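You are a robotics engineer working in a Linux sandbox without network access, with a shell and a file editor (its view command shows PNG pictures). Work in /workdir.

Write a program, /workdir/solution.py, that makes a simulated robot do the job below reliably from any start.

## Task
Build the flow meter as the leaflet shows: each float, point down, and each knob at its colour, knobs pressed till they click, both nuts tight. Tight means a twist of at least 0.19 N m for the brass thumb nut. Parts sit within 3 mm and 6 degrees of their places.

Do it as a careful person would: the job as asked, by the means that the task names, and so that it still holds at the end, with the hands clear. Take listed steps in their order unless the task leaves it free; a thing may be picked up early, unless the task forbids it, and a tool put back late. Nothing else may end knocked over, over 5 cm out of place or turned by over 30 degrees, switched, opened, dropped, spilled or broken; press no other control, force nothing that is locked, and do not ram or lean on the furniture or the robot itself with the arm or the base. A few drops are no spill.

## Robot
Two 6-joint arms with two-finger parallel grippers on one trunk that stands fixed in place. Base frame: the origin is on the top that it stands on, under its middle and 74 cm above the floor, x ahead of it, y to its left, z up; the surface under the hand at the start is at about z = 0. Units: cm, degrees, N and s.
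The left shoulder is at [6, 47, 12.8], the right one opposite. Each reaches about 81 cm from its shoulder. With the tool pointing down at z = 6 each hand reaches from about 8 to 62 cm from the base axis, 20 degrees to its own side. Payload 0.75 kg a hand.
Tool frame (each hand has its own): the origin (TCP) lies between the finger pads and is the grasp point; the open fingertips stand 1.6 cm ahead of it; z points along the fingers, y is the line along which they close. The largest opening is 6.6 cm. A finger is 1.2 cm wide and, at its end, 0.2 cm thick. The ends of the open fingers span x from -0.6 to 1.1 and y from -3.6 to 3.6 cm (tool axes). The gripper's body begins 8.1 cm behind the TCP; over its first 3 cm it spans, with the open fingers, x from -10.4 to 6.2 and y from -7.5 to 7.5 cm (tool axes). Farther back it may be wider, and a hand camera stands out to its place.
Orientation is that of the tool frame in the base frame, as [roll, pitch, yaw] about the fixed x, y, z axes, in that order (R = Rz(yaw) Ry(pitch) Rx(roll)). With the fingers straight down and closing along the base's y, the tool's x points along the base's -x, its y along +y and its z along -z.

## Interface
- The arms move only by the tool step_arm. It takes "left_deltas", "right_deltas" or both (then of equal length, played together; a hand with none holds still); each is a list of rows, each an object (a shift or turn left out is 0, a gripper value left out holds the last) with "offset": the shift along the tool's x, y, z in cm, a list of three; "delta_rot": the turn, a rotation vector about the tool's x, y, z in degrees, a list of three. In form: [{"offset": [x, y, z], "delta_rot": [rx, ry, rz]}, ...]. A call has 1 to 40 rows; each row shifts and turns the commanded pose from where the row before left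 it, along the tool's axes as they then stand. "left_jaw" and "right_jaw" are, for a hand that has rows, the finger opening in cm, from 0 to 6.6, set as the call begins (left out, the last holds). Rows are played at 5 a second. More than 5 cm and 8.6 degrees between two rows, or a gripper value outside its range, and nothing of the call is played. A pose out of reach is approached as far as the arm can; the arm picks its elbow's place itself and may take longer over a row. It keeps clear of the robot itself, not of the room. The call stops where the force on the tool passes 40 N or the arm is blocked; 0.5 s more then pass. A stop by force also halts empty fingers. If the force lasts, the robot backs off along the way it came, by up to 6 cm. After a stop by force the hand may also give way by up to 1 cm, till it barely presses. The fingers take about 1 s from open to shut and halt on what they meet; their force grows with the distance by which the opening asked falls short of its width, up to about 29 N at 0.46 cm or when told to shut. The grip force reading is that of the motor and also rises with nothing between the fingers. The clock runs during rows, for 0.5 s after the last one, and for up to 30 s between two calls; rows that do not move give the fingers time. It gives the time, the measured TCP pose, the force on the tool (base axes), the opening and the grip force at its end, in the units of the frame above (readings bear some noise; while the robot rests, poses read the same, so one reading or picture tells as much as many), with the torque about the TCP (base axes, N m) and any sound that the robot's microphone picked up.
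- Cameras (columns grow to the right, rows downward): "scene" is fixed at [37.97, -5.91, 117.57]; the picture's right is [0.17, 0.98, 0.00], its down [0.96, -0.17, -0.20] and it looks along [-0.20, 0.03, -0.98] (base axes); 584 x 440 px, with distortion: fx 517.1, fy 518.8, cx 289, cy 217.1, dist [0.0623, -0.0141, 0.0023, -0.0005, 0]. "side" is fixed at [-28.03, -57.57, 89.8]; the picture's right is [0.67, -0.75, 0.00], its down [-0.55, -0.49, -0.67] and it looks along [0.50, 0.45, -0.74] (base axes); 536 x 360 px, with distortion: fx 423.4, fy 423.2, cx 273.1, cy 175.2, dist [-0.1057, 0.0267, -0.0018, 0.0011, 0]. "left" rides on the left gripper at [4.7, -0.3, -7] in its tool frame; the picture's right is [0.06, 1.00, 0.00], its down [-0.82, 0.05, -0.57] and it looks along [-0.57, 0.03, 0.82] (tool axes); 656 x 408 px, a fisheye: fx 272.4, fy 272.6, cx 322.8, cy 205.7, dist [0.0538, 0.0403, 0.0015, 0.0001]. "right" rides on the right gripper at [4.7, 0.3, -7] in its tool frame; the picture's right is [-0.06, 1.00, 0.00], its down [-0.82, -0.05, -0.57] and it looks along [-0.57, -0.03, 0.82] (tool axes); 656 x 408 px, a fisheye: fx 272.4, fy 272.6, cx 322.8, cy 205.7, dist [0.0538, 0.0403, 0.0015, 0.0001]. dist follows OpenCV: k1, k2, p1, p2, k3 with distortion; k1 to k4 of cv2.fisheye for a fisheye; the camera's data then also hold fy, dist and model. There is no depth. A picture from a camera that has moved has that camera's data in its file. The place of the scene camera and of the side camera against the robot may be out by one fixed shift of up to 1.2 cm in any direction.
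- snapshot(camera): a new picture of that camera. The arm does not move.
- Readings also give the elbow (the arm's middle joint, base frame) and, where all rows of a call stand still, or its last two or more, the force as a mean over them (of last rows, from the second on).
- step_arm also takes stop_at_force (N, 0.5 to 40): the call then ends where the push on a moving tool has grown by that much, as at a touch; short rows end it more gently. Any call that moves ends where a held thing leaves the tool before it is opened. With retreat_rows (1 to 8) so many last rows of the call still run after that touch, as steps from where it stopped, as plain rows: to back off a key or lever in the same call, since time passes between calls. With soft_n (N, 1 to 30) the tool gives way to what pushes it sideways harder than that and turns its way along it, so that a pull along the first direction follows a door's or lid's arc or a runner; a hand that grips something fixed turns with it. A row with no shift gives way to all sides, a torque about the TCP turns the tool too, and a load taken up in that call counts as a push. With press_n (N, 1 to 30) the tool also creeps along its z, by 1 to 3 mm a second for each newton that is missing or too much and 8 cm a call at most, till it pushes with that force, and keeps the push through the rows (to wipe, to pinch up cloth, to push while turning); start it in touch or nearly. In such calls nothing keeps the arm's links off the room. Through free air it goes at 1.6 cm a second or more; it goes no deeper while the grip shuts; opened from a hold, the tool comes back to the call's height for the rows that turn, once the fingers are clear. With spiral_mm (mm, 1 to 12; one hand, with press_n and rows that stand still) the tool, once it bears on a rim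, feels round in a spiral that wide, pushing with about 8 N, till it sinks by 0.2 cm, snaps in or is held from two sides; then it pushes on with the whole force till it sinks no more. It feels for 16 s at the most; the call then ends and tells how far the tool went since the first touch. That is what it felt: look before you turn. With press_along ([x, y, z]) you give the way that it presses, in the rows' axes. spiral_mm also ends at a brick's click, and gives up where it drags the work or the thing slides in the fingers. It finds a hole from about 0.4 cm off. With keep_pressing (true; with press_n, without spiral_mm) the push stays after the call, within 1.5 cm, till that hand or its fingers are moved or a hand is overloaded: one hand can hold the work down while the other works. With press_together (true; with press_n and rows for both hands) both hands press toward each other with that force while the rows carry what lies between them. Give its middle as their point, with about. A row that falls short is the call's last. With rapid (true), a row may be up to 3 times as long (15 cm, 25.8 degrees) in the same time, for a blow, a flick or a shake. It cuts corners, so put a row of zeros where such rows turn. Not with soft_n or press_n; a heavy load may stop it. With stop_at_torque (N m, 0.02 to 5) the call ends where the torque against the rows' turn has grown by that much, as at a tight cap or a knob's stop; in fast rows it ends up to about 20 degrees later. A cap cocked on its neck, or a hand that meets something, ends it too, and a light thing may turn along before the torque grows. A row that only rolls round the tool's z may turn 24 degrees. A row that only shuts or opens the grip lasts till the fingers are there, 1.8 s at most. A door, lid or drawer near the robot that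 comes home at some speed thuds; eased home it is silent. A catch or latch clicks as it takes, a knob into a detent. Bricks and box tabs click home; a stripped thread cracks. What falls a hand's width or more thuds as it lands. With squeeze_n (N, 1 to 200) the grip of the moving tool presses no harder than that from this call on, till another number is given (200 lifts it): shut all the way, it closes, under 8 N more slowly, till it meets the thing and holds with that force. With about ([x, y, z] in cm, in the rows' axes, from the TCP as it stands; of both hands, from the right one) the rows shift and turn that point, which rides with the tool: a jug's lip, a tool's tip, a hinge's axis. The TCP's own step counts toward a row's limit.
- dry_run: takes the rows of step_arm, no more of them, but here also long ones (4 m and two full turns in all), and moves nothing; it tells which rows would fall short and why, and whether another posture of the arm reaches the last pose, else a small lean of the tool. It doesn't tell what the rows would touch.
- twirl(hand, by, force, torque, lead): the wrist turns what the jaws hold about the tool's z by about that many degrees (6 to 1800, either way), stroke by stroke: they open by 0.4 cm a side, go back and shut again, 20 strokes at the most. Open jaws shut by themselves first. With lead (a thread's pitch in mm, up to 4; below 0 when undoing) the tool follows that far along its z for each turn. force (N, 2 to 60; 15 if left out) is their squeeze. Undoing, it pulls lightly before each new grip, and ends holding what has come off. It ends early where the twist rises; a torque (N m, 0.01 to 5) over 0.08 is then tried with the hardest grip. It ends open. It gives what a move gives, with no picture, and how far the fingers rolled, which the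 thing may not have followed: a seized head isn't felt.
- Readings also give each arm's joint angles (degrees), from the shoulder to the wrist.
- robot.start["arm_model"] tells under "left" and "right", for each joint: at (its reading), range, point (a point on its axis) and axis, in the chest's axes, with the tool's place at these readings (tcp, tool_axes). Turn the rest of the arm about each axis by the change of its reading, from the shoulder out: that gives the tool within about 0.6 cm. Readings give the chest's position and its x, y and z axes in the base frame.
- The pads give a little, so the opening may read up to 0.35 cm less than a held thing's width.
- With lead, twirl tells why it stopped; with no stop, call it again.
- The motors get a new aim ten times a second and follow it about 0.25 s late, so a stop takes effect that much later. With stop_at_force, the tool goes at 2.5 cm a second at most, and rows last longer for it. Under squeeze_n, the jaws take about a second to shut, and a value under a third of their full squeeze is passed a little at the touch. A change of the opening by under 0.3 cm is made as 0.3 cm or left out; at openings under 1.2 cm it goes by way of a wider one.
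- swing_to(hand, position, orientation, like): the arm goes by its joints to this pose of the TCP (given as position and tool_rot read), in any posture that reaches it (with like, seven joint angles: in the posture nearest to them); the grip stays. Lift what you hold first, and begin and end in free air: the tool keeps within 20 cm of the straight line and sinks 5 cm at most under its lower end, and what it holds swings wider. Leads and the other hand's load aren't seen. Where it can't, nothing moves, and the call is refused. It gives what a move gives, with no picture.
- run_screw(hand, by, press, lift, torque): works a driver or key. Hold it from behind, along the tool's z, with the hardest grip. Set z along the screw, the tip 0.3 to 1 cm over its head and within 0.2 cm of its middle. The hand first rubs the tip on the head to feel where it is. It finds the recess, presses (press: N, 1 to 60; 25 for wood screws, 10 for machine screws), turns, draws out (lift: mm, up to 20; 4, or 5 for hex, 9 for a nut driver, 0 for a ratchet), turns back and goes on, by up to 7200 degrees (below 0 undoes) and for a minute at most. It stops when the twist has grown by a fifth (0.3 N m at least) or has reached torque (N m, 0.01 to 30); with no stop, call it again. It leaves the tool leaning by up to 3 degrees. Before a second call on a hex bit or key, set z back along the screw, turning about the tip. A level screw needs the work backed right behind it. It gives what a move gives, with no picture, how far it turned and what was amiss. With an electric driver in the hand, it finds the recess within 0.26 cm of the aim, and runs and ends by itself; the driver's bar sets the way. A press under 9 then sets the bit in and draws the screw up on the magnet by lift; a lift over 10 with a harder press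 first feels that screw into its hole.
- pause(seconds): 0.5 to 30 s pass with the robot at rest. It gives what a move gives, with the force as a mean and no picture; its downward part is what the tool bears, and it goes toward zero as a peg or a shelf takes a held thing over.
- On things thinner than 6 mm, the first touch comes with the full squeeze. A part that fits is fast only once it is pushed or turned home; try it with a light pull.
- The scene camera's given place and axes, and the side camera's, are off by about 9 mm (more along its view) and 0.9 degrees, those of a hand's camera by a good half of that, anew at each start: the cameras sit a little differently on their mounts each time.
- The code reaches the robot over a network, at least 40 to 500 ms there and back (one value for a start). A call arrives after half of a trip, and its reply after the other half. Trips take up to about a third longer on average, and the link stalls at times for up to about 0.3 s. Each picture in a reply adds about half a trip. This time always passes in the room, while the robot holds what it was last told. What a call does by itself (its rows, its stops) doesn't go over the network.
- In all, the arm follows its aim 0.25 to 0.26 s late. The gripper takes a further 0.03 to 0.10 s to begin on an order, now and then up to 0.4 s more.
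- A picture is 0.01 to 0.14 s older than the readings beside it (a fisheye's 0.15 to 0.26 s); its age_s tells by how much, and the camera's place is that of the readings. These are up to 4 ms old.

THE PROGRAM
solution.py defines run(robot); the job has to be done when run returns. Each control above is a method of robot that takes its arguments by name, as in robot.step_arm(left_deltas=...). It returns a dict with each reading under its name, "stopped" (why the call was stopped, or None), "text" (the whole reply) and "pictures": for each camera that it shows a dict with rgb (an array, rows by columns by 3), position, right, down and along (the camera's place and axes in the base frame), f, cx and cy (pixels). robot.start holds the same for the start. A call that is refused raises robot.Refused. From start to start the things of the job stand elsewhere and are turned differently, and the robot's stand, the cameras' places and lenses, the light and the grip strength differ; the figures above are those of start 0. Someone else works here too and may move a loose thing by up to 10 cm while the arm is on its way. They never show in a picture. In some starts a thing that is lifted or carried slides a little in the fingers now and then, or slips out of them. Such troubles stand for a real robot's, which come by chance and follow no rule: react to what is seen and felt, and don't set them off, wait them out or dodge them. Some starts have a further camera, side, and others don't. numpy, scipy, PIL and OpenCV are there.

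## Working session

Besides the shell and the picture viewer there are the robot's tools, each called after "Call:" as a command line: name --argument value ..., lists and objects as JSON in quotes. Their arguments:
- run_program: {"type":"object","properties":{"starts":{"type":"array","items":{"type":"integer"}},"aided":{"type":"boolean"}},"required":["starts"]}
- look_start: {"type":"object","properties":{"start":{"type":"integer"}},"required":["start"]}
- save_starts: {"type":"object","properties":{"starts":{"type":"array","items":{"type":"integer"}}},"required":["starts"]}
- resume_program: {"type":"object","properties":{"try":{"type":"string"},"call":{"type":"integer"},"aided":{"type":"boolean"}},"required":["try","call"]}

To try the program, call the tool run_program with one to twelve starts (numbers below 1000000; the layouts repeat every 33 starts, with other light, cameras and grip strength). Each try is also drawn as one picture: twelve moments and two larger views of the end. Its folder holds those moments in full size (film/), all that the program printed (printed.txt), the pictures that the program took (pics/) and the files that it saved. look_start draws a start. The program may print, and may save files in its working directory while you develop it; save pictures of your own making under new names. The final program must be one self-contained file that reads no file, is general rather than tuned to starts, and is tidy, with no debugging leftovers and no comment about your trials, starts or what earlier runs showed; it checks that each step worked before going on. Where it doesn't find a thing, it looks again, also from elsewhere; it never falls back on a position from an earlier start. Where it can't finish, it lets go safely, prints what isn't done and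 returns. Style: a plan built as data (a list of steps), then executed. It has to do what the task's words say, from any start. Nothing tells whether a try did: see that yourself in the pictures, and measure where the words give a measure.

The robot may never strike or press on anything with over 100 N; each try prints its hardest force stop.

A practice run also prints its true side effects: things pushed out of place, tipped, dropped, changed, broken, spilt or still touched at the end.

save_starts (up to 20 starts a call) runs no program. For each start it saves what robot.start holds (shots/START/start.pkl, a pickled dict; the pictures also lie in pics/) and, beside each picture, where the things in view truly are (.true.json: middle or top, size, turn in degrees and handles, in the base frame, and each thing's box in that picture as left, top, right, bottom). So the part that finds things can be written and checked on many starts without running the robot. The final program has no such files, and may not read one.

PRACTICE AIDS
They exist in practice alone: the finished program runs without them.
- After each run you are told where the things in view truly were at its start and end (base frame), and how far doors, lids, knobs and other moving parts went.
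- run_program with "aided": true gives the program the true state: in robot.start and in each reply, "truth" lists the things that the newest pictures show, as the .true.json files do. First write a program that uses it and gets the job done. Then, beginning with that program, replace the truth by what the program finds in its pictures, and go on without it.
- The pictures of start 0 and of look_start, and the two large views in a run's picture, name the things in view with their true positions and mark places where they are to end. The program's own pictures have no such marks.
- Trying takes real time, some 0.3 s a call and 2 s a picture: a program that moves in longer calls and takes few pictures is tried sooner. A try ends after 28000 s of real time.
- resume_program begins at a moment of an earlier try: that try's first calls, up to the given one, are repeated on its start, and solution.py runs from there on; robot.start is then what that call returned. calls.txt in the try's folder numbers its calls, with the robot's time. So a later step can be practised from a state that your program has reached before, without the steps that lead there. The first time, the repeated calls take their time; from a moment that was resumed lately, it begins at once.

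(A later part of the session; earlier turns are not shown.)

```bash
cd /workdir && cat src/55_calibration.py src/60_bench.py src/65_survey.py src/70_grips.py
```

```text
# ---------------------------------------------------------------- calibration

# Of the joints' readings, the camera's mount and the shoulder's place.
LIKELY_ERRORS = np.array([[3.0] * 6, [0.7] * 6, [0.4, 0.4, 0.2, 0.2, 0.2, 0.01]])


@dataclass
class Sighting:
    """A landmark's pose in a camera's frame, with weights that tell how well each direction is known."""
    view: View
    landmark: Thing
    pose: np.ndarray
    weights: np.ndarray


def sighting(view, landmark, found):
    floor = np.diag(np.square([0.02, 0.02, 0.02, 0.08, 0.08, 0.08]))
    information = found.information @ np.linalg.inv(np.eye(6) + floor @ found.information)
    sizes, axes = np.linalg.eigh((information + information.T) / 2)
    return Sighting(view, landmark, inverse(view.camera) @ found.pose, (axes * np.sqrt(np.maximum(sizes, 0))).T)


def mount_from_fingers(arm, views):
    """The camera's pose on the gripper, as the open fingers in its pictures show it, or None."""
    still = [copy.copy(view) for view in views]
    for view in still:
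        view.read_joints, view.known = views[0].read_joints, views[0].known
    found = fit(FINGERS, still[0].tool, still, play_of(0.45, 0.6), tries=6000)
    return inverse(found.pose) @ still[0].camera if found.support > 0.45 else None


def calibrate(arms, sightings):
    """Finds the arms' errors, the cameras' mounts and the landmarks' poses that agree with the sightings."""
    landmarks = list(dict.fromkeys(s.landmark for s in sightings))
    groups = [[s for s in sightings if s.view.arm is arm] for arm in arms]

    def adopt(values):
        hands, places = values[:18 * len(arms)].reshape(-1, 3, 6), values[18 * len(arms):].reshape(-1, 4)
        for arm, (offsets, mount, foot) in zip(arms, hands):
            arm.offsets, arm.mount = offsets, arm.given_mount @ twist(mount)
            arm.misplaced = pose(arm.shoulder) @ twist(foot) @ pose(-arm.shoulder)
        for thing, place in zip(landmarks, places):
            thing.pose = flat(*place)
        return hands, places

    def misfit(values):
        hands, places = adopt(values)
        terms = [places[:, 2] / 0.06, (hands / LIKELY_ERRORS).ravel()]
        for arm, group in zip(arms, groups):
            if arm.seen_mount is not None:
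                terms.append(twist_of(inverse(arm.seen_mount) @ arm.mount) / [0.08, 0.08, 0.08, 0.4, 0.4, 0.4])
            if group:
                cameras = arm.tool_at(np.array([s.view.read_joints for s in group]) + arm.offsets) @ arm.mount
                seen = cameras @ np.array([s.pose for s in group])
                astray = twist_of(inverse(seen) @ np.array([s.landmark.pose for s in group]))
                terms.append((np.array([s.weights for s in group]) @ astray[..., None]).ravel())
        return np.concatenate(terms)

    start = [[*arm.offsets, *twist_of(inverse(arm.given_mount) @ arm.mount),
              *twist_of(pose(-arm.shoulder) @ arm.misplaced @ pose(arm.shoulder))] for arm in arms]
    start += [[*thing.pose[:3, 3], yaw_of(thing.pose)] for thing in landmarks]
    values = np.concatenate(start)
    for width in (300, 100, 30, 10, 5, 3, 3, 3):
        here = misfit(values)
        slopes = np.array([misfit(values + 1e-4 * step) - here for step in np.eye(len(values))]).T / 1e-4
        weights = 1 / np.hypot(1, here / width)
        values -= np.linalg.lstsq(slopes * weights[:, None], here * weights, rcond=None)[0]
    return np.mean(np.minimum(np.abs(misfit(values)), 5))


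# ---------------------------------------------------------------- the bench

def furniture(arms):
    """The table, the camera's pole and the arms' eight-sided feet."""
    table = Shape("table", [block(-60, 120, -120, 120, -20, 0)])
    pole = Shape("pole", [post(0, 0, 5.8, 0, 7), post(0, 0, 3.8, 0, 20), post(0, 0, 2.6, 0, 90)])
    plate = Shape("foot plate", [block(-10.2, 10.2, -4.2, 4.2, 0, 1.5), block(-4.2, 4.2, -10.2, 10.2, 0, 1.5)])
    foot = Shape("foot", [post(0, 0, 7, 0, 8), post(0, 0, 6, 0, 17), block(-20, -6, -5.5, 5.5, 0, 8)])
    return [Thing(table, pose()), Thing(pole, pose())] + [
        Thing(shape, flat(*arm.shoulder[:2], 0, yaw)) for arm in arms for shape, yaw in ((plate, 0), (plate, 45), (foot, 0))]


UNEXPLORED = [Thing(Shape("parts", [block(12, 60, -40, 40, 0, 16.5)]), pose()),
              Thing(Shape("leaflet", [block(0, 10, -40, 50, 0, 32)]), pose((37, 0, 0), turn(Y, 28)))]


class Bench:
    """The two arms, and what is known of the things round them."""

    def __init__(self, robot):
        self.robot = robot
        self.arms = [Arm(robot, side) for side in ("left", "right")]
        self.fixed = furniture(self.arms)
        self.things = list(UNEXPLORED)
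        self.meter = None
        self.chance = np.random.default_rng(0)

    def other(self, arm):
        return self.arms[1 - self.arms.index(arm)]

    def look(self, arm):
        arm.rest()
        return View(self.robot.snapshot(camera=arm.side)["pictures"][arm.side], arm)

    def standing(self, *left_out):
        return [thing for thing in self.things if thing.state not in ("held", "missing") and thing not in left_out]

    def space(self, arm, balls, left_out=(), idle=None, added=()):
        """The arm's room; idle gives the other arm's joint angles, if not those that it has now."""
        other = self.other(arm)
        middles, radii = arm_balls(other, other.joints if idle is None else idle, COARSE_HAND)
        bulk = Thing(Shape("arm", [post(x, y, r, z - r, z + r) for (x, y, z), r in zip(middles, radii)]), pose())
        return Space(arm, solids_of([*self.fixed, bulk, *self.standing(*left_out), *added]), balls)

    def balls(self, arm):
        """Balls in the tool's frame that fill the hand and what it holds."""
        held = [filling(arm.load.part.shape, arm.load.pose)] if arm.load else []
        return np.vstack([hand_balls(arm.opening), *held])

    def travel(self, arm, goal, jaw=None):
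        """Takes the arm, with what it holds, to these joint angles by a free way."""
        balls = self.balls(arm) if jaw is None else np.vstack([self.balls(arm), hand_balls(jaw)])
        arm.follow(self.space(arm, balls).route(arm.joints, goal), jaw, eased=True)

    def park(self, arm):
        if np.abs(arm.joints - parked(arm)).max() > 4:
            self.travel(arm, parked(arm), WIDE_OPEN)


def overhead(arm, inward, radius, height, lean=0):
    """Joint angles that hold the tool at a bearing and distance from the shoulder."""
    bearing = -inward * arm.outward
    place = arm.shoulder * [1, 1, 0] + radius * turn(Z, bearing) @ X + height * Z
    return arm.joints_for(pose(place, downward(bearing, lean)))


def parked(arm):
    return overhead(arm, -10, 24, 26)


# ---------------------------------------------------------------- the survey

# Bearing inward from the shoulder, distance from it, the tool's lean and the wrist's roll.
SURVEY = ((75, 27, 0, 150), (10, 27, 0, 150), (-12, 26, -15, 0), (-8, 36, 0, 0), (25, 35, 0, 0), (28, 26, -15, 0),
          (62, 26, -15, 0), (55, 39, 0, 0), (85, 36, 0, 0), (98, 26, -15, 0))


def sweep(bench, arm, unlike=0.0):
    """Pictures of the arm's side of the table, from the usual postures or from ones that much unlike them."""
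    views = []
    for inward, radius, lean, roll in SURVEY + unlike * bench.chance.uniform(-1, 1, (len(SURVEY), 4)) * [8, 2, 5, 15]:
        bench.travel(arm, overhead(arm, inward, radius, 23, lean) + roll * arm.outward * ROLL, WIDE_OPEN)
        views.append(bench.look(arm))
    return views


def postures_round(bench, arm, place, count):
    """Joint angles, as unlike each other as may be, at which the hand's camera looks at a place."""
    yaw, lean, far = grid(np.arange(-150, 151, 15.0), np.arange(-20, 41, 10.0), [23.0, 27.0])
    axes = downward(yaw, lean)
    ahead = arm.mount[:3, 3] + far[:, None] * [-0.21, 0, 0.98]
    options = arm.joints_for(pose(place - (axes @ ahead[..., None])[..., 0], axes))
    options = options[(arm.leeway(options) > 3) & (np.abs(options[:, 3]) < 45)]
    options = options[bench.space(arm, hand_balls(WIDE_OPEN)).clearance(options) > 2]
    if not len(options):
        return []
    scaled = options * [2, 1, 1, 1, 1, 0.4]
    chosen = [norm(scaled - np.median(scaled, 0), axis=1).argmin()]
    while len(chosen) < count:
        chosen.append(norm(scaled[:, None] - scaled[chosen], axis=-1).min(1).argmax())
    return sorted(options[chosen], key=lambda q: q[5])


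def sight_meter(meter, views):
    """Sightings of the meter in those of the views that show it; the best sets its pose."""
    fits = [(fit(METER, Map([view]).meter(), [view], play_of((0.4, 0.4, 1.2), 2.5), tries=1000), view) for view in views]
    fits = [(found, view) for found, view in fits if found.support > 0.65 and found.count > 80]
    if fits:
        best = max((found for found, _ in fits), key=lambda found: found.count).pose
        meter.pose = flat(*best[:2, 3], 0, yaw_of(best))
    return [sighting(view, meter, found) for found, view in fits]


def find_slab(survey, shape, tint):
    """A rack or the bar, or None."""
    fits = [fit(shape, guess, nearest_views(survey.views, guess[:3, 3], 1), play_of((0.6, 0.6, 0.3), (1, 1, 3)), tries=600)
            for guess in survey.slab(shape, tint)]
    best = max(fits, key=lambda found: found.score)
    return Thing(shape, flat(*best.pose[:2, 3], 0, yaw_of(best.pose))) if best.support > 0.55 else None


def contents(rack):
    return [Thing(shape, rack.pose @ where, "racked") for shape, where in RACKED[rack.shape]]


def explore(bench):
    """Looks at the whole table, calibrates the arms, and finds the things."""
    for arm in sorted(bench.arms, key=lambda arm: -abs(arm.pose[1, 3])):
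        bench.park(arm)
    meter, views, sightings = Thing(METER, None), [], []
    for arm in bench.arms:
        swept = sweep(bench, arm)
        arm.seen_mount = mount_from_fingers(arm, swept[2::2])
        sightings += sight_meter(meter, swept[6:])
        if meter.pose is None:
            raise Trouble("the meter's base is not to be seen")
        views += swept
        for q in postures_round(bench, arm, apply(meter.pose, (-1.5, 0, DECK)), 6):
            bench.travel(arm, q)
            views.append(bench.look(arm))
            sightings += sight_meter(meter, views[-1:])
        bench.park(arm)
    calibrate(bench.arms, sightings)

    survey = Map(views)
    leaflet = Thing(LEAFLET, survey.leaflet())
    survey.leave_out([Thing(METER_BLOCKS, meter.pose), leaflet])
    racks = [find_slab(survey, shape, "light") for shape in RACKED]
    if None in racks:
        raise Trouble("a rack is not to be seen")
    for rack in racks:
        for view in nearest_views(views, rack.middle, 8):
            found = fit(rack.shape, rack.pose, [view], play_of(0.4, 1.5), solids_of([meter, *contents(rack)]), 400)
            if found.support > 0.65 and found.count > 25:
                sightings.append(sighting(view, rack, found))
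    calibrate(bench.arms, sightings)

    bench.meter = meter
    missing = [Thing(shape, pose(), "missing") for shape in (BAR, *LOOSE)]
    bench.things = [meter, leaflet, *racks, *contents(racks[0]), *contents(racks[1]), *missing]
    take_stock(bench, survey)


def look_again(bench, attempt):
    """Looks at the whole table anew, for things that have been moved or have fallen."""
    views = []
    for arm in bench.arms:
        bench.park(bench.other(arm))
        views += sweep(bench, arm, unlike=attempt > 1)
    survey = Map(views)
    survey.leave_out([Thing(METER_BLOCKS, bench.meter.pose), *(thing for thing in bench.things if thing.shape is LEAFLET)])
    for rack in (thing for thing in bench.things if thing.shape in RACKED):
        found = find_slab(survey, rack.shape, "light")
        if found and norm(twist_of(inverse(rack.pose) @ found.pose) / [0.5, 0.5, 0.5, 3, 3, 3]) > 1:
            for part in bench.things:
                if part.state == "racked" and rack_of(bench, part) is rack:
                    part.pose = found.pose @ inverse(rack.pose) @ part.pose
            rack.pose = found.pose
    take_stock(bench, survey)


def take_stock(bench, survey):
    """Finds all parts that are neither in a rack nor in the meter."""
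    sought = [part for part in bench.things if part.state in ("loose", "missing")]
    for part in sought:
        part.state = "missing"
    survey.leave_out([*bench.fixed[2:], *bench.standing(bench.meter)])
    for bar in (part for part in sought if part.shape is BAR):
        found = find_slab(survey, BAR, "dark")
        if found:
            bar.pose, bar.state = found.pose, "loose"
            survey.leave_out([bar])
    for found, _ in find_parts(survey, [part.shape for part in sought if part.shape is not BAR], bench.standing()):
        part = next(part for part in sought if part.shape is found.shape and part.state == "missing")
        part.pose, part.state = found.pose, "loose"
    for part in sought:
        log(f"stock {part.shape.name} {part.state} {part.middle} tilt {tilt_of(part.pose):.0f}", part, part.pose)


# ---------------------------------------------------------------- choosing grips

PAD = np.array([0.1, 0, 1.0])  # the point of the tool that takes a part's hold
LIFT = 5.0
EASY = 5.5  # a move that costs less needs no alternative


@dataclass
class Place:
    """Where a part is let go, from how much higher it comes down, and how the hand steps aside as it opens."""
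    pose: np.ndarray
    entry: float = 0.0
    aside: tuple = (0, 0, 0)


@dataclass
class Move:
    """One arm's way to carry a part: its pose in the tool's frame, on the table and at the end."""
    part: Thing
    arm: Arm
    grip: np.ndarray
    opening: float
    start: np.ndarray
    place: Place
    cost: float
    is_final: bool = True


def grips_of(shape, cramped):
    """The poses that a part may have in the tool's frame, and what each gives up in safety."""
    leans = np.arange(-120, 121, 7.5) if shape.is_round else np.arange(-50, 51, 2.5)
    lean, across, out, hold = grid(leans, (0, -0.25, 0.3) if cramped else (0,), (0, 0.3) if cramped else (0,),
                                   range(1 if shape.is_round and not cramped else len(shape.holds)))
    held = pose(np.array(shape.holds)[hold], downward(0 if shape.is_round else 90, lean))
    return pose(PAD + across[:, None] * X + out[:, None] * Z) @ inverse(held), 4 * (np.abs(across) + out) + 2 * hold * shape.is_round


def alike(shape, where):
    """The poses, turned about its z, in which a part looks as it does in this one."""
    if not shape.is_round:
        return where @ pose(R=turn(Z, [0, 180]))
    if tilt_of(where) < 10:
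        return where @ pose(R=turn(Z, np.arange(0, 360, 15)))
    return where @ pose(R=turn(Z, np.degrees(np.arctan2(where[2, 1], where[2, 0])) + np.array([0, 180])))


def pick_opening(shape, cramped=False):
    return min(shape.width + (0.9 if cramped else 1.4), WIDE_OPEN)


def release_opening(shape):
    return max(shape.width + 0.7, 1.3)


def hold_costs(bench, arm, part, place, grips, opening, rise):
    """For each grip and each like pose, how awkward it is to come down on a part that stands at a place."""
    tools = pose(place.aside) @ alike(part.shape, place.pose) @ inverse(grips)[:, None]
    costs = np.full(tools.shape[:2], np.inf)
    usable = tools[..., 2, 2] < -0.45
    q = arm.joints_for(np.array([shifted(tools[usable], height * Z) for height in (0, 1.2, 2.5, (2.5 + rise) / 2, rise)]))
    leeway = arm.leeway(q).min(0)
    space = bench.space(arm, hand_balls(opening), [part], parked(bench.other(arm)), [Thing(part.shape, place.pose)])
    gaps = space.clearance(np.where(leeway[:, None] > 2, q, np.nan)).min(0)
    awkward = (((180 - tilt_of(tools[usable])) / 22)**2 + (q[0, :, 5] / 110)**2 + (q[0, :, 3] / 50)**2
               + np.maximum(8 - leeway, 0) / 3 + np.interp(gaps, (-0.3, 0, 0.1, 0.25, 0.5), (40, 9, 4, 1.2, 0)))
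    costs[usable] = np.where(gaps > -0.3, awkward, np.inf)
    return costs


def put_costs(bench, arm, part, place, grips):
    return hold_costs(bench, arm, part, place, grips, release_opening(part.shape), place.entry + 2.5)


def moves_between(bench, part, start, place):
    """The ways in which one arm can take a part from a pose to a place, the best first."""
    starts, ends, moves = alike(part.shape, start), alike(part.shape, place.pose), []
    for cramped, arm in itertools.product((False, True), bench.arms):
        if cramped and any(move.cost < EASY for move in moves):
            break
        (grips, risks), opening = grips_of(part.shape, cramped), pick_opening(part.shape, cramped)
        picks = hold_costs(bench, arm, part, Place(start), grips, opening, LIFT)
        grips, risks, picks = (values[np.isfinite(picks).any(1)] for values in (grips, risks, picks))
        if len(grips):
            puts = put_costs(bench, arm, part, place, grips)
            costs = 0.5 * picks + (puts.min(1) + risks + cramped)[:, None]
            moves += [Move(part, arm, grips[g], opening, starts[s], replace(place, pose=ends[puts[g].argmin()]), costs[g, s])
                      for g, s in np.argwhere(np.isfinite(costs))]
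    return sorted(moves, key=lambda move: move.cost)[:20]


def stops_for(bench, part, lying):
    """Free places on the mat, between the arms, where a part may be set down."""
    x, y, yaw = grid(np.arange(10, 45, 2.0), np.arange(-24, 25, 2.0), (0,) if part.shape.is_round else (0, 45, 90, 135))
    spots = pose(np.column_stack([x, y, 0 * x]), turn(Z, yaw))
    balls = filling(part.shape, part.shape.lying[0] if lying else pose())
    solids = solids_of([*bench.fixed[1:], *bench.standing(part)])
    gaps = (solids.distance(apply(spots, balls[:, :3]), 9.0) - balls[:, 3]).min(1)
    chosen = []
    for k in np.argsort(0.2 * np.abs(y) + 0.05 * x - np.minimum(gaps, 5)):
        if len(chosen) < 3 and gaps[k] > 1.2 and all(norm((spot - spots[k])[:3, 3]) > 7 for spot in chosen):
            chosen.append(spots[k])
    if not lying:
        return [Place(spot) for spot in chosen]
    toward = [[np.degrees(np.arctan2(*(arm.shoulder - spot[:3, 3])[1::-1])) for arm in bench.arms] for spot in chosen]
    return [Place(spot @ flat(0, 0, 0, yaw) @ part.shape.lying[0]) for spot, yaws in zip(chosen, toward) for yaw in yaws]


def relays(bench, part, place):
    """Moves to a stop on the mat, from which the other hand or another grip does better."""
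    moves = []
    for lying in (False, True):
        if lying and (moves or not part.shape.is_round or tilt_of(part.pose) < 10):
            break
        for stop in stops_for(bench, part, lying):
            onward = min([move.cost for move in moves_between(bench, part, stop.pose, place)] + [20 if lying else np.inf])
            if np.isfinite(onward):
                moves += [replace(move, cost=move.cost + onward + 2, is_final=False)
                          for move in moves_between(bench, part, part.pose, stop)[:7]]
    return moves


def choose_move(bench, parts, place, whim):
    """The best move for any of these parts; the greater the whim, the likelier another one."""
    moves = [move for part in parts for move in moves_between(bench, part, part.pose, place)]
    if all(move.cost > EASY for move in moves):
        moves += [move for part in parts if part.state == "loose" for move in relays(bench, part, place)]
    for move in sorted(moves, key=lambda move: move.cost + whim * bench.chance.random())[:30]:
        tool = move.start @ inverse(move.grip)
        if move.arm.can_reach(move.arm.joints_for(np.array([shifted(tool, LIFT * Z), tool]))):
            return move
    raise Trouble(f"no hand can take the {parts[0].shape.name} to its place")
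```

```bash
cd /workdir && cat src/80_skills.py src/90_plan.py src/95_run.py; cat devlib.py build.py tmp/tail.py
```

```text
# ---------------------------------------------------------------- seeing parts from the hand

@dataclass
class Load:
    """A held part, its pose in the tool's frame, and the opening at which it is held."""
    part: Thing
    pose: np.ndarray
    width: float


def rack_of(bench, part):
    return next(rack for rack in bench.things if any(shape is part.shape for shape, _ in RACKED.get(rack.shape, ())))


def locate(bench, view, part, shift):
    """A resting part's pose as one picture shows it. One that stands in a rack is located by the rack."""
    hiders = solids_of(bench.standing(part))
    if part.state == "racked":
        rack = rack_of(bench, part)
        found = fit(rack.shape, rack.pose, [view], play_of((shift, shift, 0.05), (0.1, 0.1, 1)), solids_of(bench.standing(rack)), 300)
        log(f"  rack {found.support:.2f}/{found.count:.0f} {twist_of(inverse(rack.pose) @ found.pose)}")
        if found.support > 0.55:
            guess = found.pose @ inverse(rack.pose) @ part.pose
            found = fit(part.shape, guess, [view], play_of((0.05, 0.05, 0.03), 1), hiders)
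            log(f"  {part.shape.name} {found.support:.2f}/{found.count:.0f} {twist_of(inverse(part.pose) @ found.pose)}")
            return found.pose if found.count else guess
    found = fit(part.shape, part.pose, [view], resting_play(part.shape, part.pose, shift, 3), hiders, 300)
    log(f"  {part.shape.name} {found.support:.2f}/{found.count:.0f} {twist_of(inverse(part.pose) @ found.pose)}", part, found.pose)
    if found.support < 0.45:
        raise Lost(f"the {part.shape.name} is not where it was")
    return found.pose


def centred(shape, grip):
    """A part's pose in the tool's frame once the pads have set it straight between them."""
    across = unit(Y - grip[:3, 2] * grip[1, 2]) if shape.is_round else grip[:3, 0] * np.sign(grip[1, 0])
    straight = pose(PAD, turn(np.cross(across, Y), np.degrees(1))) @ pose(-PAD) @ grip
    return shifted(straight, -straight[1, 3] * Y)


def sight_load(bench, view, arm):
    """Corrects the held part's pose in the tool's frame; it may have slid or swung between the pads."""
    load, hiders = arm.load, solids_of(bench.standing())
    feel_load(arm)
    near, far = (fit(load.part.shape, view.tool @ load.pose, [view],
                     play_of((shift, 0.02, shift), (0.3, swing, 0.3), inverse(load.pose) @ pose(PAD)), hiders, tries)
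                 for shift, swing, tries in ((0.1, 1.5, 300), (0.35, 7, 2000)))
    for found in (near, far):
        log(f"  load {found.support:.2f}/{found.count:.0f} {twist_of(pose(-PAD) @ inverse(view.tool) @ found.pose @ inverse(load.pose) @ pose(PAD))} w {arm.opening}", load.part, found.pose)
    found = far if far.support > near.support + 0.12 else near
    if found.support > 0.45:
        load.pose = inverse(view.tool) @ found.pose


def feel_load(arm):
    if arm.opening < 0.3 * arm.load.width:
        raise Lost(f"the {arm.load.part.shape.name} has slipped out of the fingers")


def sight_meter_again(bench, view, arm):
    """The correction that takes the meter to where this picture shows it."""
    others = [*bench.standing(bench.meter), Thing(arm.load.part.shape, view.tool @ arm.load.pose)]
    found = fit(METER, bench.meter.pose, [view], play_of(0.12, 0.3), solids_of(others), 300)
    log(f"  meter {found.support:.2f}/{found.count:.0f} {twist_of(inverse(bench.meter.pose) @ found.pose)}")
    return found.pose @ inverse(bench.meter.pose) if found.support > 0.5 else pose()


# ---------------------------------------------------------------- picking and placing

TIP = np.array([0.2, 0, FINGERTIP])


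def raised(arm, tool, height):
    """Joint angles for a tool pose lifted by a height."""
    q = arm.joints_for(shifted(tool, height * Z))
    if arm.leeway(q) < 0:
        raise Trouble(f"the {arm.side} arm can't reach")
    return q


def rise(bench, arm, least=1.0):
    """Lifts the hand straight up till it, and what it holds, is clear."""
    heights = np.arange(least, 16, 0.5)
    q = arm.joints_for(pose(heights[:, None] * Z) @ arm.pose)
    gaps = np.where(arm.leeway(q) > 0, bench.space(arm, bench.balls(arm)).clearance(q), -9)
    if gaps.max() > -9:
        arm.slide(shifted(arm.pose, heights[np.argmax(gaps > min(gaps.max() - 0.01, 0.9))] * Z), learn=0)


def pick(bench, move):
    part, arm = move.part, move.arm
    bench.park(bench.other(arm))
    part.pose = move.start
    bench.travel(arm, raised(arm, part.pose @ inverse(move.grip), LIFT), move.opening)
    part.pose = locate(bench, bench.look(arm), part, 0.3)
    goal = part.pose @ inverse(move.grip)
    arm.slide(shifted(goal, 1.5 * Z))
    arm.settle(shifted(goal, 1.5 * Z), 0.2)
    arm.slide(goal, step=0.4)
    arm.settle(goal, 0.12)
    part.pose = locate(bench, bench.look(arm), part, 0.15)
    arm.grip(0)
    log(f"  grip off {twist_of(inverse(move.grip) @ inverse(arm.pose) @ part.pose)} width {arm.opening} force {arm.reply[arm.side + '_gripper_force']}")
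    if arm.opening < 0.12:
        raise Lost(f"the grip missed the {part.shape.name}")
    part.state, arm.load = "held", Load(part, centred(part.shape, inverse(arm.pose) @ part.pose), arm.opening)
    arm.slide(shifted(arm.pose, LIFT * Z))


def height_over(arm, goal):
    """How far the held part is above a pose."""
    return (arm.pose @ arm.load.pose)[2, 3] - goal[2, 3]


def over(arm, goal, height):
    """The tool's pose that holds the part at a height above a pose."""
    return shifted(goal, height * Z) @ inverse(arm.load.pose)


def suited(bench, arm, place):
    """The place, turned as suits the present grip best."""
    part = arm.load.part
    costs = put_costs(bench, arm, part, place, arm.load.pose[None])[0]
    if not np.isfinite(costs).any():
        raise Trouble(f"the {part.shape.name} is held awkwardly")
    return replace(place, pose=alike(part.shape, place.pose)[costs.argmin()])


def line_up(bench, arm, place):
    """Brings the held part to just over its place; gives the place as the hand's camera sees it."""
    bench.travel(arm, raised(arm, over(arm, place.pose, 0), place.entry + 2.5))
    for height in (1.0, 0.3):
        view, grip = bench.look(arm), arm.load.pose
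        sight_load(bench, view, arm)
        if norm(twist_of(inverse(grip) @ arm.load.pose) / [0.3, 0.3, 0.3, 4, 4, 4]) > 1:
            return line_up(bench, arm, suited(bench, arm, place))
        goal = (sight_meter_again(bench, view, arm) if place.entry else pose()) @ place.pose
        arm.slide(over(arm, goal, place.entry + height), step=0.4)
    return goal


def enter(bench, arm, goal, entry):
    """Sets the part's foot into or over what takes it."""
    depth = min(entry, 0.75)
    for attempt in range(6):
        arm.settle(over(arm, goal, entry + 0.25), 0.06, arm.load.pose[:3, 3])
        report(arm, goal, "settled")
        arm.slide(over(arm, goal, entry - depth), step=0.3, learn=0)
        if height_over(arm, goal) > entry - 0.55 * depth:
            arm.push(-2.5 * Z, arm.load.pose[:3, 3], 0.15)
        report(arm, goal, "plunged")
        if height_over(arm, goal) > entry - 0.55 * depth and attempt % 3 == 2:
            arm.play([arm.corrected(arm.command)], press_n=8, spiral_mm=3)
            report(arm, goal, "spiral")
        if height_over(arm, goal) < entry - 0.55 * depth:
            return
        arm.slide(over(arm, goal, entry + 0.8), learn=0)
        sight_load(bench, bench.look(arm), arm)
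    raise Trouble(f"the {arm.load.part.shape.name} does not go in")


def press_home(arm, goal, forces):
    """Takes the part the rest of the way down, and pushes it with these forces (N) in turn."""
    foot = arm.load.pose[:3, 3]
    if height_over(arm, goal) > 0.5:
        arm.slide(over(arm, goal, 0.1), learn=0)
    for force in forces:
        arm.push(-force * Z, foot, 0.2)
        report(arm, goal, f"push {force}")
    arm.push(-1 * Z, foot)
    if height_over(arm, goal) > 0.45:
        raise Trouble(f"the {arm.load.part.shape.name} does not go all the way down")


def let_go(arm, where, state, aside=(0, 0, 0)):
    part = arm.load.part
    feel_load(arm)
    step = arm.joints_for(shifted(arm.pose, aside)) - arm.joints
    arm.play([arm.corrected(arm.command) + step + SLACK * np.clip(step / 0.1, -1, 1)], release_opening(part.shape))
    part.pose, part.state, arm.load = where, state, None


def set_down(bench, arm, place):
    """Stands or lays the held part on the mat."""
    goal = line_up(bench, arm, place)
    arm.settle(over(arm, goal, 0.25), 0.15)
    arm.slide(over(arm, goal, -0.05), step=0.2, learn=0)
    arm.push(-1.5 * Z, arm.load.pose[:3, 3], max(height_over(arm, goal), 0))
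    report(arm, goal, "down")
    let_go(arm, goal, "loose")
    rise(bench, arm)


def insert(bench, arm, step, place):
    goal = line_up(bench, arm, place)
    enter(bench, arm, goal, place.entry)
    if step.finish in ("press", "click"):
        press_home(arm, goal, (5, 12, 16) if step.finish == "press" else (5,))
    report(arm, goal, "release")
    let_go(arm, goal @ inverse(place.pose) @ bench.meter.pose @ pose(step.seat), "placed", place.aside)
    rise(bench, arm)


def report(arm, seat, what):
    heard = [line for line in arm.reply["text"].splitlines() if line.startswith(("heard", "the ", "stopped"))]
    rel = twist_of(inverse(seat) @ arm.pose @ arm.load.pose)[:5] if arm.load else apply(inverse(seat) @ arm.pose, TIP)
    log(f"  {what} {rel} F {arm.reply[arm.side + '_contact_force']} {arm.opening} {heard or ''}")


# ---------------------------------------------------------------- pressing knobs and tightening nuts

def hand_over(bench, part, height, opening, leans):
    """The arm, and its joint angles, that best put the fingertips at a height on a placed part's axis."""
    grips = pose(FINGERTIP * Z) @ inverse(pose(height * Z, downward(0, leans)))
    costs = np.array([hold_costs(bench, arm, part, Place(part.pose), grips, opening, 2.5) for arm in bench.arms])
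    if not np.isfinite(costs).any():
        raise Trouble(f"no hand can get at the {part.shape.name}")
    k, g, s = np.unravel_index(costs.argmin(), costs.shape)
    bench.park(bench.other(bench.arms[k]))
    return bench.arms[k], alike(part.shape, part.pose)[s] @ inverse(grips[g])


def click(bench, knob):
    """Presses a knob with the shut fingertips till it is heard to click."""
    arm, tool = hand_over(bench, knob, knob.shape.height + 0.6, 0, np.arange(-45, 46, 7.5))
    tool = shifted(tool, apply(tool, FINGERTIP * Z) - apply(tool, TIP))
    bench.travel(arm, raised(arm, tool, 1.2), 0)
    arm.settle(tool, 0.15, TIP)
    arm.sounds.clear()
    for force in (6, 16, 22, 26, 30, 34, 38, 42):
        arm.push(-force * Z, TIP, 0.5 if force < 10 else 0)
        report(arm, knob.pose, f"press {force}")
        if arm.sounds:
            break
    rise(bench, arm)
    if not arm.sounds:
        raise Trouble(f"the {knob.shape.name} does not click")


STROKE = 140  # to either side of the wrist's middle
FREE_TWIST, TIGHT_TWIST = 0.17, 0.32  # N m as read, which includes the wrist's friction of about 0.08


def tighten(bench, nut):
    """Runs a nut down its rod in strokes of the wrist, and goes on in small steps once it bears."""
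    arm, tool = hand_over(bench, nut, 0.65, pick_opening(NUT), [0])
    tool = arm.tool_at(arm.joints_for(tool) * (1 - ROLL) - STROKE * ROLL)
    bench.travel(arm, raised(arm, tool, 2.5), pick_opening(NUT))
    tool[:2, 3] = sight_nut(bench, arm, nut)[:2]
    arm.slide(tool, step=0.4)
    twists, bearing_grips = [0.0], 0
    for _ in range(16):
        arm.settle(tool, 0.08)
        arm.grip(0)
        small_steps = 0
        while arm.joints[5] < STROKE - 4 and small_steps < 12 and sum(np.array(twists) > TIGHT_TWIST) < 3:
            bearing = max(twists[-4:]) > FREE_TWIST
            small_steps += bearing
            arm.play([arm.corrected(arm.command) + min(5 if bearing else 35, STROKE - arm.joints[5]) * ROLL])
            twists.append(arm.reply[arm.side + "_wrist_torque"][2])
        arm.grip(pick_opening(NUT))
        log(f"  stroke {arm.joints[5]:.0f} {twists[-12:]} {arm.sounds}")
        bearing_grips += small_steps > 6
        if sum(np.array(twists) > TIGHT_TWIST) >= 3 or bearing_grips == 4:
            break
        arm.follow([arm.joints_for(tool)])
    rise(bench, arm, 2.0)
    if sight_nut(bench, arm, nut)[2] > nut.pose[2, 3] + 0.3 or max(twists) < 0.28:
        raise Trouble("a nut does not come tight")


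def sight_nut(bench, arm, nut):
    guess = shifted(nut.pose, 0.3 * Z)
    found = fit(NUT, guess, [bench.look(arm)], play_of((0.12, 0.12, 0.35), 0.5), solids_of(bench.standing(nut)), 600)
    log(f"  nut {found.support:.2f}/{found.count:.0f} {found.pose[:3, 3] - nut.pose[:3, 3]}", nut, found.pose)
    if found.support < 0.4:
        nut.state = "loose"
        raise Lost("a nut is not on its rod")
    return found.pose[:3, 3]


# ---------------------------------------------------------------- the plan

@dataclass
class Step:
    """A part and its seat in the meter's frame.

    The part first meets the meter at entry above its seat. If fall is given,
    it is let go that much above the seat, tipped back by tilt, while the hand
    steps back by aside.
    """
    shape: Shape
    seat: tuple
    entry: float
    finish: str = "press"
    fall: float = 0.0
    tilt: float = 0.0
    aside: float = 0.0

    def place(self, meter):
        release = meter.pose @ pose(np.add(self.seat, self.fall * Z), turn(Y, self.tilt))
        return Place(release, self.entry - self.fall, self.aside * meter.pose[:3, 0])


TUBE_FOOT = DECK - 1.5
TUBE_TOP = TUBE_FOOT + TUBE.height
BAR_FOOT = DECK + SLEEVE.height - 0.1
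NUT_FOOT = BAR_FOOT + BAR.height

PLAN = (
    [Step(KNOBS[colour], (KNOB_X, y, DECK - 0.6), 1.1, "click") for colour, y in COLOUR_Y.items()]
    + [Step(SLEEVE, (0, y, DECK - 0.05), ROD_TOP - DECK + 0.05) for y in (ROD_Y, -ROD_Y)]
    + [Step(TUBE, (0, y, TUBE_FOOT), 1.5) for y in COLOUR_Y.values()]
    + [Step(FLOATS[colour], (0, y, TUBE_FOOT), TUBE.height, "drop", fall=8.0) for colour, y in COLOUR_Y.items()]
    + [Step(STOPPER, (0, y, TUBE_TOP - 0.88), 0.88) for y in COLOUR_Y.values()]
    + [Step(PLATE, (SLOT_X, 0, DECK - 1.1), 1.1, "drop", fall=0.4, tilt=2.0, aside=0.25)]
    + [Step(BAR, (0, 0, BAR_FOOT), ROD_TOP - BAR_FOOT)]
    + [Step(NUT, (0, y, NUT_FOOT), ROD_TOP - NUT_FOOT, "tighten", fall=0.6) for y in (ROD_Y, -ROD_Y)])


# ---------------------------------------------------------------- carrying out the plan

ATTEMPTS = 8


def fetch(bench, shape, place, whim):
    """Takes a part into a hand that can bring it to its place; gives that move."""
    for _ in range(4):
        parts = [part for part in bench.things if part.shape is shape and part.state in ("loose", "racked")]
        if not parts:
            raise Lost(f"no {shape.name} is to be seen")
        move = choose_move(bench, parts, place, whim)
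        log(f"{shape.name} {move.arm.side} cost {move.cost:.1f} final {move.is_final} lean {180 - tilt_of(move.start @ inverse(move.grip)):.0f} {180 - tilt_of(move.place.pose @ inverse(move.grip)):.0f} at {move.part.middle} opening {move.opening:.1f}")
        pick(bench, move)
        if move.is_final:
            return move
        set_down(bench, move.arm, move.place)
    raise Trouble(f"no good grip on the {shape.name} is found")


def check_seat(bench, arm, part):
    view = bench.look(arm)
    hiders = solids_of([thing for thing in bench.standing(part) if thing.shape is not TUBE])
    found = fit(part.shape, part.pose, [view], play_of((0.1, 0.1, 0.3), 1.5), hiders, 400)
    log(f"  seat {found.support:.2f}/{found.count:.0f} {twist_of(inverse(part.pose) @ found.pose)}", part, found.pose)


def clear_hands(bench):
    """Frees both hands after a mishap; what one still holds is put down on the mat."""
    for arm in bench.arms:
        arm.rest()
        if arm.load and arm.opening < 0.3 * arm.load.width:
            arm.load.part.state, arm.load = "missing", None
        if not arm.load and 0.12 < arm.opening and arm.jaw == 0:
            arm.grip(arm.opening + 1)
        rise(bench, arm)
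        if arm.load:
            part = arm.load.part
            for stop in stops_for(bench, part, False) + stops_for(bench, part, True):
                if np.isfinite(put_costs(bench, arm, part, stop, arm.load.pose[None])).any():
                    set_down(bench, arm, suited(bench, arm, stop))
                    break


def carry_out(bench, step):
    part, mishap = None, None
    for attempt in range(ATTEMPTS):
        try:
            if mishap:
                clear_hands(bench)
                if isinstance(mishap, Lost):
                    look_again(bench, attempt)
            if part is None or part.state != "placed":
                move = fetch(bench, step.shape, step.place(bench.meter), 2 * attempt)
                part = move.part
                insert(bench, move.arm, step, move.place)
                check_seat(bench, move.arm, part)
            if step.finish == "click":
                click(bench, part)
            if step.finish == "tighten":
                tighten(bench, part)
            return
        except (Trouble, bench.robot.Refused) as trouble:
            print(f"{step.shape.name}: {trouble}")
            log(f"TROUBLE {step.shape.name}: {trouble}")
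            mishap = trouble
    raise Trouble(mishap)


def run(robot):
    bench, left = Bench(robot), list(PLAN)
    try:
        explore(bench)
        while left:
            carry_out(bench, left[0])
            left.pop(0)
    except (Trouble, robot.Refused) as trouble:
        print(f"Stopped, because {trouble}. Not done: {', '.join(step.shape.name for step in left)}.")
    for arm in bench.arms:
        bench.park(arm)
"""dev only: records all robot calls so that a run can be looked into afterwards"""
import pickle, traceback, sys, time, numpy as np
class Recorder:
    def __init__(s,robot):
        s._r=robot; s.start=robot.start; s.Refused=robot.Refused; s.n=0; s._f=open('calls.pkl','wb'); pickle.dump(robot.start,s._f); s.last=robot.start; s.base=0; s.truth=robot.start.get('truth')
    def __getattr__(s,name):
        def call(**kw):
            s.n+=1
            try: r=getattr(s._r,name)(**kw)
            except s.Refused as e: pickle.dump((name,kw,str(e)),s._f); s._f.flush(); raise
            pickle.dump((name,kw,r),s._f); s._f.flush(); s.last=r if 'time_s' in r else s.last; s.truth=r.get('truth'); return r
        return call
    def __reduce__(s): return (type(None),())
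def load(path):
    f=open(path+'/calls.pkl','rb'); st=pickle.load(f); out=[]
    while True:
        try: out.append(pickle.load(f))
        except (EOFError,pickle.UnpicklingError): return st,out
class Replay:
    class Refused(Exception): pass
    class End(BaseException): pass
    def __init__(s,path,stop=None): s.start,s.calls=load(path); s.n=0; s.stop=stop or len(s.calls); s.last=s.start
    def __getattr__(s,name):
        def call(**kw):
            if s.n>=s.stop: raise s.End()
            nm,k,r=s.calls[s.n]; s.n+=1
            if nm!=name: raise s.End(f'diverged at {s.n}: {name} for {nm}')
            if isinstance(r,str): raise s.Refused(r)
            s.last=r; return r
        return call
    def __reduce__(s): return (type(None),())
def guarded(f,*a):
    try: return f(*a)
    except Exception:
        t=traceback.format_exc(); open('error.txt','w').write(t); print('CRASH',' | '.join(l.strip() for l in t.splitlines()[-7:] if not set(l.strip())<=set('^~ ')))
def save_state(bench,extra=None):
    import core
    r=bench.robot; n=r.n+getattr(r,'base',0); t=r.last['time_s']
    names={id(v):v.name for v in shapes_of(core)}
    class P(pickle.Pickler):
        def persistent_id(s,o): return names.get(id(o))
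    with open('state_%.1f.pkl'%t,'wb') as f: P(f).dump((bench,extra,n))
    print('[state call %d t %.0f]'%(n,t))
def shapes_of(core):
    L=[v for v in vars(core).values() if isinstance(v,core.Shape)]
    return L+list(core.KNOBS.values())+list(core.FLOATS.values())
def read_state(path,robot=None):
    import core
    names={v.name:v for v in shapes_of(core)}
    class U(pickle.Unpickler):
        def persistent_load(s,k): return names[k]
    bench,extra,n=U(open(path,'rb')).load(); bench.robot=robot
    for a in bench.arms: a.robot=robot
    if robot is not None: robot.base=n
    return bench,extra
def resume_state(robot):
    import glob,os,re
    t=robot.start['time_s']
    if t<1: return None
    k=re.search(r'start(\d+)',os.getcwd()).group(1); best=None
    for f in sorted(glob.glob('/workdir/runs/*_start%s/state_*.pkl'%k)):
        if abs(float(f.split('state_')[1][:-4])-t)<1.5:
            b,e=read_state(f,robot); d=max(np.abs(np.array(robot.start[a.side+'_position'])-a.reading[:3,3]).max() for a in b.arms)
            if best is None or d<=best[0]: best=(d,f)
    print('resumed',best); b,e=read_state(best[1],robot)
    for a in b.arms: a.read(robot.start)
    return b,e

def dev_run(G,robot):
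    """runs the program of globals G with a recorder, a log file with the truth beside estimates, and saved states"""
    import types,os,re,glob
    rec=Recorder(robot); f=open('log.txt','w'); B=[]; t0=time.time(); ns=types.SimpleNamespace(**G)
    def log(text,part=None,where=None):
        if part is not None and B and B[0].meter is not None:
            m=B[0].meter.pose[:3,3]; off=m-np.array([round((m[0]-2)/5)*5+2,round(m[1]/5)*5,0]); c=G['apply'](where,part.shape.middle)-off*[1,1,0]
            w=part.shape.name.split(); T=[t for t in rec.truth or [] if all(x in t['name'] for x in w) and 'holder' not in t['name']]
            if T:
                t=min(T,key=lambda t:np.linalg.norm(c-t['centre'])); text+=' | err %s tilt %.0f/%s'%(np.round(c-t['centre'],2),G['tilt_of'](where),t.get('tilt'))
        f.write('%4d %5.0f %s\n'%(rec.n+rec.base,rec.last['time_s'],text)); f.flush()
    G['log']=log
    names={v.name:v for v in shapes_of(ns)}; ids={id(v):k for k,v in names.items()}
    class P(pickle.Pickler):
        def persistent_id(s,o): return ids.get(id(o))
        def reducer_override(s,o):
            if isinstance(o,type) and G.get(o.__name__) is o: return (_cls,(o.__name__,))
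            return NotImplemented
    class U(pickle.Unpickler):
        def persistent_load(s,k): return names[k]
    _G.update(G)
    def carry_out(bench,step):
        k=[i for i,s in enumerate(G['PLAN']) if s is step][0]
        with open('state_%.1f.pkl'%rec.last['time_s'],'wb') as g: P(g).dump((bench,k,rec.n+rec.base))
        log('STEP %d real %.0f'%(k,time.time()-t0)); G['_carry_out'](bench,step)
    G['carry_out']=carry_out
    init=G['Bench'].__init__
    def init2(s,r): init(s,r); B.append(s)
    G['Bench'].__init__=init2
    def go():
        if robot.start['time_s']<1: return G['_run'](rec)
        k=re.search(r'start(\d+)',os.getcwd()).group(1); best=None
        for p in sorted(glob.glob('/workdir/runs/*_start%s/state_*.pkl'%k)):
            if abs(float(p.split('state_')[1][:-4])-robot.start['time_s'])<4:
                try: b,e,n=U(open(p,'rb')).load()
                except Exception: continue
                d=max(np.abs(np.array(robot.start[a.side+'_position'])-a.reading[:3,3]).max() for a in b.arms)
                if best is None or d<=best[0]: best=(d,p,b,e,n)
        d,p,b,e,rec.base=best; print('resumed',round(d,2),p[-30:]); b.robot=rec; B.append(b)
        for a in b.arms: a.robot=rec; a.read(robot.start)
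        if 'dev_main' in G: return G['dev_main'](b,e)
        for step in G['PLAN'][e:G.get('LAST',99)]: carry_out(b,step)
        for a in b.arms: b.park(a)
    guarded(go); log('END real %.0f'%(time.time()-t0))
_G={}
def _cls(name): return _G[name]
def load_state(path):
    import core; _G.update(vars(core)); names={v.name:v for v in shapes_of(core)}
    class U(pickle.Unpickler):
        def persistent_load(s,k): return names[k]
    return U(open(path,'rb')).load()
import glob,sys,re
src=''.join(open(f).read() for f in sorted(glob.glob('/workdir/src/*.py')))
open('/workdir/core.py','w').write(src)
if 'dev' in sys.argv: open('/workdir/solution.py','w').write(src+'\n\n'+open('/workdir/tmp/tail.py').read())
if 'final' in sys.argv:
    src=re.sub(r'\n\ndef log\(.*\n.*\n','',src)
    src=re.sub(r'\n\ndef report\(.*\n(    .*\n)+','',src)
    src=re.sub(r' *for .*:\n *log\(.*\n(?! {8,})','',src)
    src=re.sub(r'(?m)^ *(log|report)\(.*\n','',src)
    compile(src,'solution.py','exec'); open('/workdir/solution.py','w').write(src)
import sys, time; sys.path.insert(0,'/workdir')
import devlib
np.set_printoptions(precision=2,suppress=True,linewidth=200)
_run,_carry_out=run,carry_out
def run(robot):
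    devlib.dev_run(globals(),robot)
```

```bash
cd /workdir && ls runs/ runs/021_start5 | head -90; ls runs/021_start5/film; cat runs/021_start5/printed.txt | tail -30; cat tmp/lg.py tmp/c.py tmp/dv.py tmp/ed.py tmp/mont.py; df -h /workdir
```

```text
runs/:
003_start31
004_start0
005_start0
006_start0
007_start0
007_start1
007_start2
007_start3
008_start0
008_start1
009_start1
010_start0
010_start13
010_start23
010_start28
010_start3
010_start4
011_start0
011_start1
011_start2
012_start0
012_start13
012_start19
012_start28
012_start29
012_start3
012_start4
012_start8
013_start0
014_start0
015_start0
016_start0
017_start0
018_start0
019_start0
020_start0
021_start1
021_start5
021_start8

runs/021_start5:
calls.pkl
calls.txt
film
film.png
log.txt
pics
printed.txt
solution.py
state_1029.6.pkl
state_1416.3.pkl
state_244.1.pkl
state_301.1.pkl
state_360.9.pkl
state_408.9.pkl
state_460.4.pkl
state_510.2.pkl
state_560.6.pkl
state_603.2.pkl
state_667.9.pkl
state_707.8.pkl
state_745.7.pkl
state_781.6.pkl
state_824.6.pkl
state_872.4.pkl
state_920.8.pkl
state_972.6.pkl
00_0s.png
01_57s.png
02_119s.png
03_180s.png
04_292s.png
05_444s.png
06_684s.png
07_887s.png
08_1100s.png
09_1289s.png
10_1585s.png
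11_1864s.png
backing plate: the right arm finds no free way
nut: the right arm stopped: out of reach
nut: a nut does not come tight
import sys,re,numpy as np
for d in sys.argv[1:]:
    name=''; prev=None
    for l in open(f'/workdir/runs/{d}/log.txt'):
        if ' cost ' in l: name=l[11:].split(' cost')[0]
        m=re.search(r'err \[([^\]]*)\]',l)
        if 'TROUBLE' in l: print(d,l.rstrip()[:150])
        if m:
            e=np.array(m.group(1).split(),float)
            if np.linalg.norm(e)>(.45 if 'stock' in l else .25) and not ' nut 0.' in l: print(d[-3:],name,re.sub(r' +',' ',l.rstrip())[:150])
from dv import *
st,calls=load('runs/'+sys.argv[1]); a=int(sys.argv[2]); b=int(sys.argv[3]); 
for i,(n,kw,r) in enumerate(calls):
    if a<=i+1<=b:
        h='left' if 'left_deltas' in kw or kw.get('hand')=='left' else 'right' if 'right_deltas' in kw or kw.get('hand')=='right' else None
        if isinstance(r,str) or not h: print(i+1,n,r if isinstance(r,str) else ''); continue
        extra=[l for l in r['text'].splitlines() if not l.startswith(('left','right','chest','time_s'))]
        print(i+1,n,len(kw.get(h+'_deltas',[])),{k:v for k,v in kw.items() if 'deltas' not in k},r.get('time_s'),r.get(h+'_position'),r.get(h+'_contact_force'),r.get(h+'_grip_width'),*extra)
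import sys,pickle,time; sys.path.insert(0,'/workdir'); sys.path.insert(0,'/workdir/tmp')
from core import *
import core; View.known=(None,None)
from devlib import *
from plot import *
np.set_printoptions(precision=2,suppress=True,linewidth=220)
class St:
    def __init__(s,st): s.start=st
def views_of(path):
    st,calls=load(path); A={h:Arm(St(st),h) for h in('left','right')}; V=[]
    for i,(n,kw,r) in enumerate(calls):
        if isinstance(r,str): continue
        if n=='snapshot':
            c=kw['camera']; v=View(r['pictures'][c],A.get(c)); v.call=i+1; v.truth=r.get('truth'); V.append(v)
        elif 'left_position' in r:
            for a in A.values(): a.read(r)
    return st,A,V
def show(view,items,sc=2,crop=None,hiders=None,gamma=1,label=''):
    im=cv2.resize(np.uint8(255*(view.rgb[:,:,::-1]/255)**gamma),None,fx=sc,fy=sc,interpolation=cv2.INTER_CUBIC); allu=[]
    for (sh,wh),col in zip(items,[(255,0,255),(0,255,255),(255,255,0)]*20):
        e=visible_edges(sh,wh,view,hiders); uv=view.project(apply(wh,e[:,:3])); allu+=list(uv)
        for u in uv: cv2.circle(im,tuple(np.round(((u+.5)*sc-.5)*8).astype(int)),7,col,-1,cv2.LINE_AA,3)
    if crop:
        c=np.mean(allu,0) if allu else np.array(view.rgb.shape[1::-1])/2
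        im=cv2.getRectSubPix(im,(int(crop[0]*sc),int(crop[1]*sc)),tuple(np.round(c*sc).tolist()))
    cv2.putText(im,label,(3,14),0,.5,(0,255,255)); return im
TRUTH={s:list(t.values()) if isinstance(t,dict) else t for s,t in pickle.load(open('/workdir/tmp/allt.pkl','rb')).items()}
def shape_fit(model,p,obs,sp,rounds=4,reaches=(4,2.5,1.6,1.6,1.6,1.6,1.6,1.6),own=True,verbose=True):
    """obs: list of groups [prior pose, spread, pose, [(view, world->cam matrix)...]]; model(p,view)->Shape"""
    p=np.array(p,float); p0=p.copy(); n=len(p)
    for rd in range(rounds):
        H=np.diag(1/np.square(sp)); g=H@(p0-p); keep=[]; rs=[]; ws=[]
        for o in obs:
            JJ=[];rr=[];ww=[]
            for v,C in o[3]:
                tc=C@o[2]; eye=inverse(tc)[:3,3]
                def ed(q):
                    s=model(q,v); return s.edges if s.profile is None else np.vstack([s.edges,s.silhouette(eye)])
                E=ed(p); vis=model(p,v).outline(eye); m=(np.abs(E[:,None,:3]-vis[None,:,:3]).sum(-1)<1e-9).any(1)
                P=apply(tc,E[:,:3]); m&=v.within(v.pixels(P))&(P[:,2]>0)
                if own: m&=~v.behind_fingers(P,0.08)
                if len(o)>4 and o[4] is not None: m&=~hidden(o[4],apply(o[2],E[:,:3]),inverse(C)[:3,3],0.05)
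                if m.sum()<5: continue
                e=E[m]; uv,nm=edge_pixels(e,tc,v); off,stg=find_edges(v,uv,nm,e[:,9:],reaches[rd])
                sl=1e3*((v.pixels(apply(tc,e[:,None,:3]+1e-3*np.eye(3)))-uv[:,None])*nm[:,None]).sum(-1)
                Jp=[]
                for i in range(n):
                    E2=ed(p+1e-5*np.eye(n)[i]); Jp.append(((E2[m,:3]-e[:,:3])*sl).sum(1)/1e-5 if len(E2)==len(E) else np.zeros(len(e)))
                JJ.append(np.c_[sl,np.radians(np.cross(e[:,:3],sl)),np.array(Jp).T]); rr.append(off); ww.append(stg/(1+(off/(.5*reaches[rd]))**2)**2)
            if not JJ: continue
            J=np.vstack(JJ); r=np.concatenate(rr); w=np.concatenate(ww); rs.append(r); ws.append(w); N=J.T@(J*w[:,None]); b=J.T@(w*r)
            Pr=np.diag(1/np.square(np.maximum(o[1],1e-4))); A=N[:6,:6]+Pr; bb=b[:6]-Pr@twist_of(inverse(o[0])@o[2]); B=N[:6,6:]
            H=H+N[6:,6:]-B.T@np.linalg.solve(A,B); g=g+b[6:]-B.T@np.linalg.solve(A,bb); keep.append((o,A,B,bb))
        d=np.linalg.solve(H,g); p=p+d
        for o,A,B,bb in keep: o[2]=o[2]@twist(np.linalg.solve(A,bb-B@d))
        r=np.concatenate(rs); w=np.concatenate(ws)
    if verbose: print('rms',np.sqrt((w*r*r).sum()/w.sum()).round(3),'support',w.mean().round(2),'\np ',p.round(3).tolist(),'\nsd',(.3*np.sqrt(np.diag(np.linalg.inv(H)))).round(3).tolist())
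    return p
def old_views(path):
    st,log=pickle.load(open(path+'/log.pkl','rb')); A={h:Arm(St(st),h) for h in('left','right')}; V=[]
    for l in log:
        if l[0]=='pic': A[l[1]].read(l[3]); V.append(View(l[2],A[l[1]]))
    return st,A,V
def sub(p,*pairs):
    s=open('/workdir/src/'+p).read()
    for a,b in zip(pairs[::2],pairs[1::2]):
        assert a in s,(p,a); s=s.replace(a,b)
    open('/workdir/src/'+p,'w').write(s)
def cut(p,a,b,new):
    s=open('/workdir/src/'+p).read(); i=s.index(a); j=s.index(b,i) if b else len(s); open('/workdir/src/'+p,'w').write(s[:i]+new+s[j:])
import cv2, sys, numpy as np
# usage: mont.py out cols scale files...
out=sys.argv[1]; cols=int(sys.argv[2]); sc=float(sys.argv[3]); fs=sys.argv[4:]
ims=[]
for f in fs:
    crop=None
    if ':' in f:
        f,c=f.split(':'); crop=list(map(int,c.split(',')))
    im=cv2.imread(f)
    if crop: im=im[crop[1]:crop[3],crop[0]:crop[2]]
    im=cv2.resize(im,None,fx=sc,fy=sc,interpolation=cv2.INTER_CUBIC if sc>1 else cv2.INTER_AREA)
    cv2.putText(im,f.split('/')[-1][:-4],(3,14),0,0.5,(0,255,255),1)
    ims.append(im)
H=max(i.shape[0] for i in ims); W=max(i.shape[1] for i in ims)
ims=[cv2.copyMakeBorder(i,0,H-i.shape[0],0,W-i.shape[1],0) for i in ims]
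while len(ims)%cols: ims.append(np.zeros_like(ims[0]))
cv2.imwrite(out,np.vstack([np.hstack(ims[i:i+cols]) for i in range(0,len(ims),cols)]))
Filesystem      Size  Used Avail Use% Mounted on
/dev/vda        252G  3.7G   78G   5% /
```

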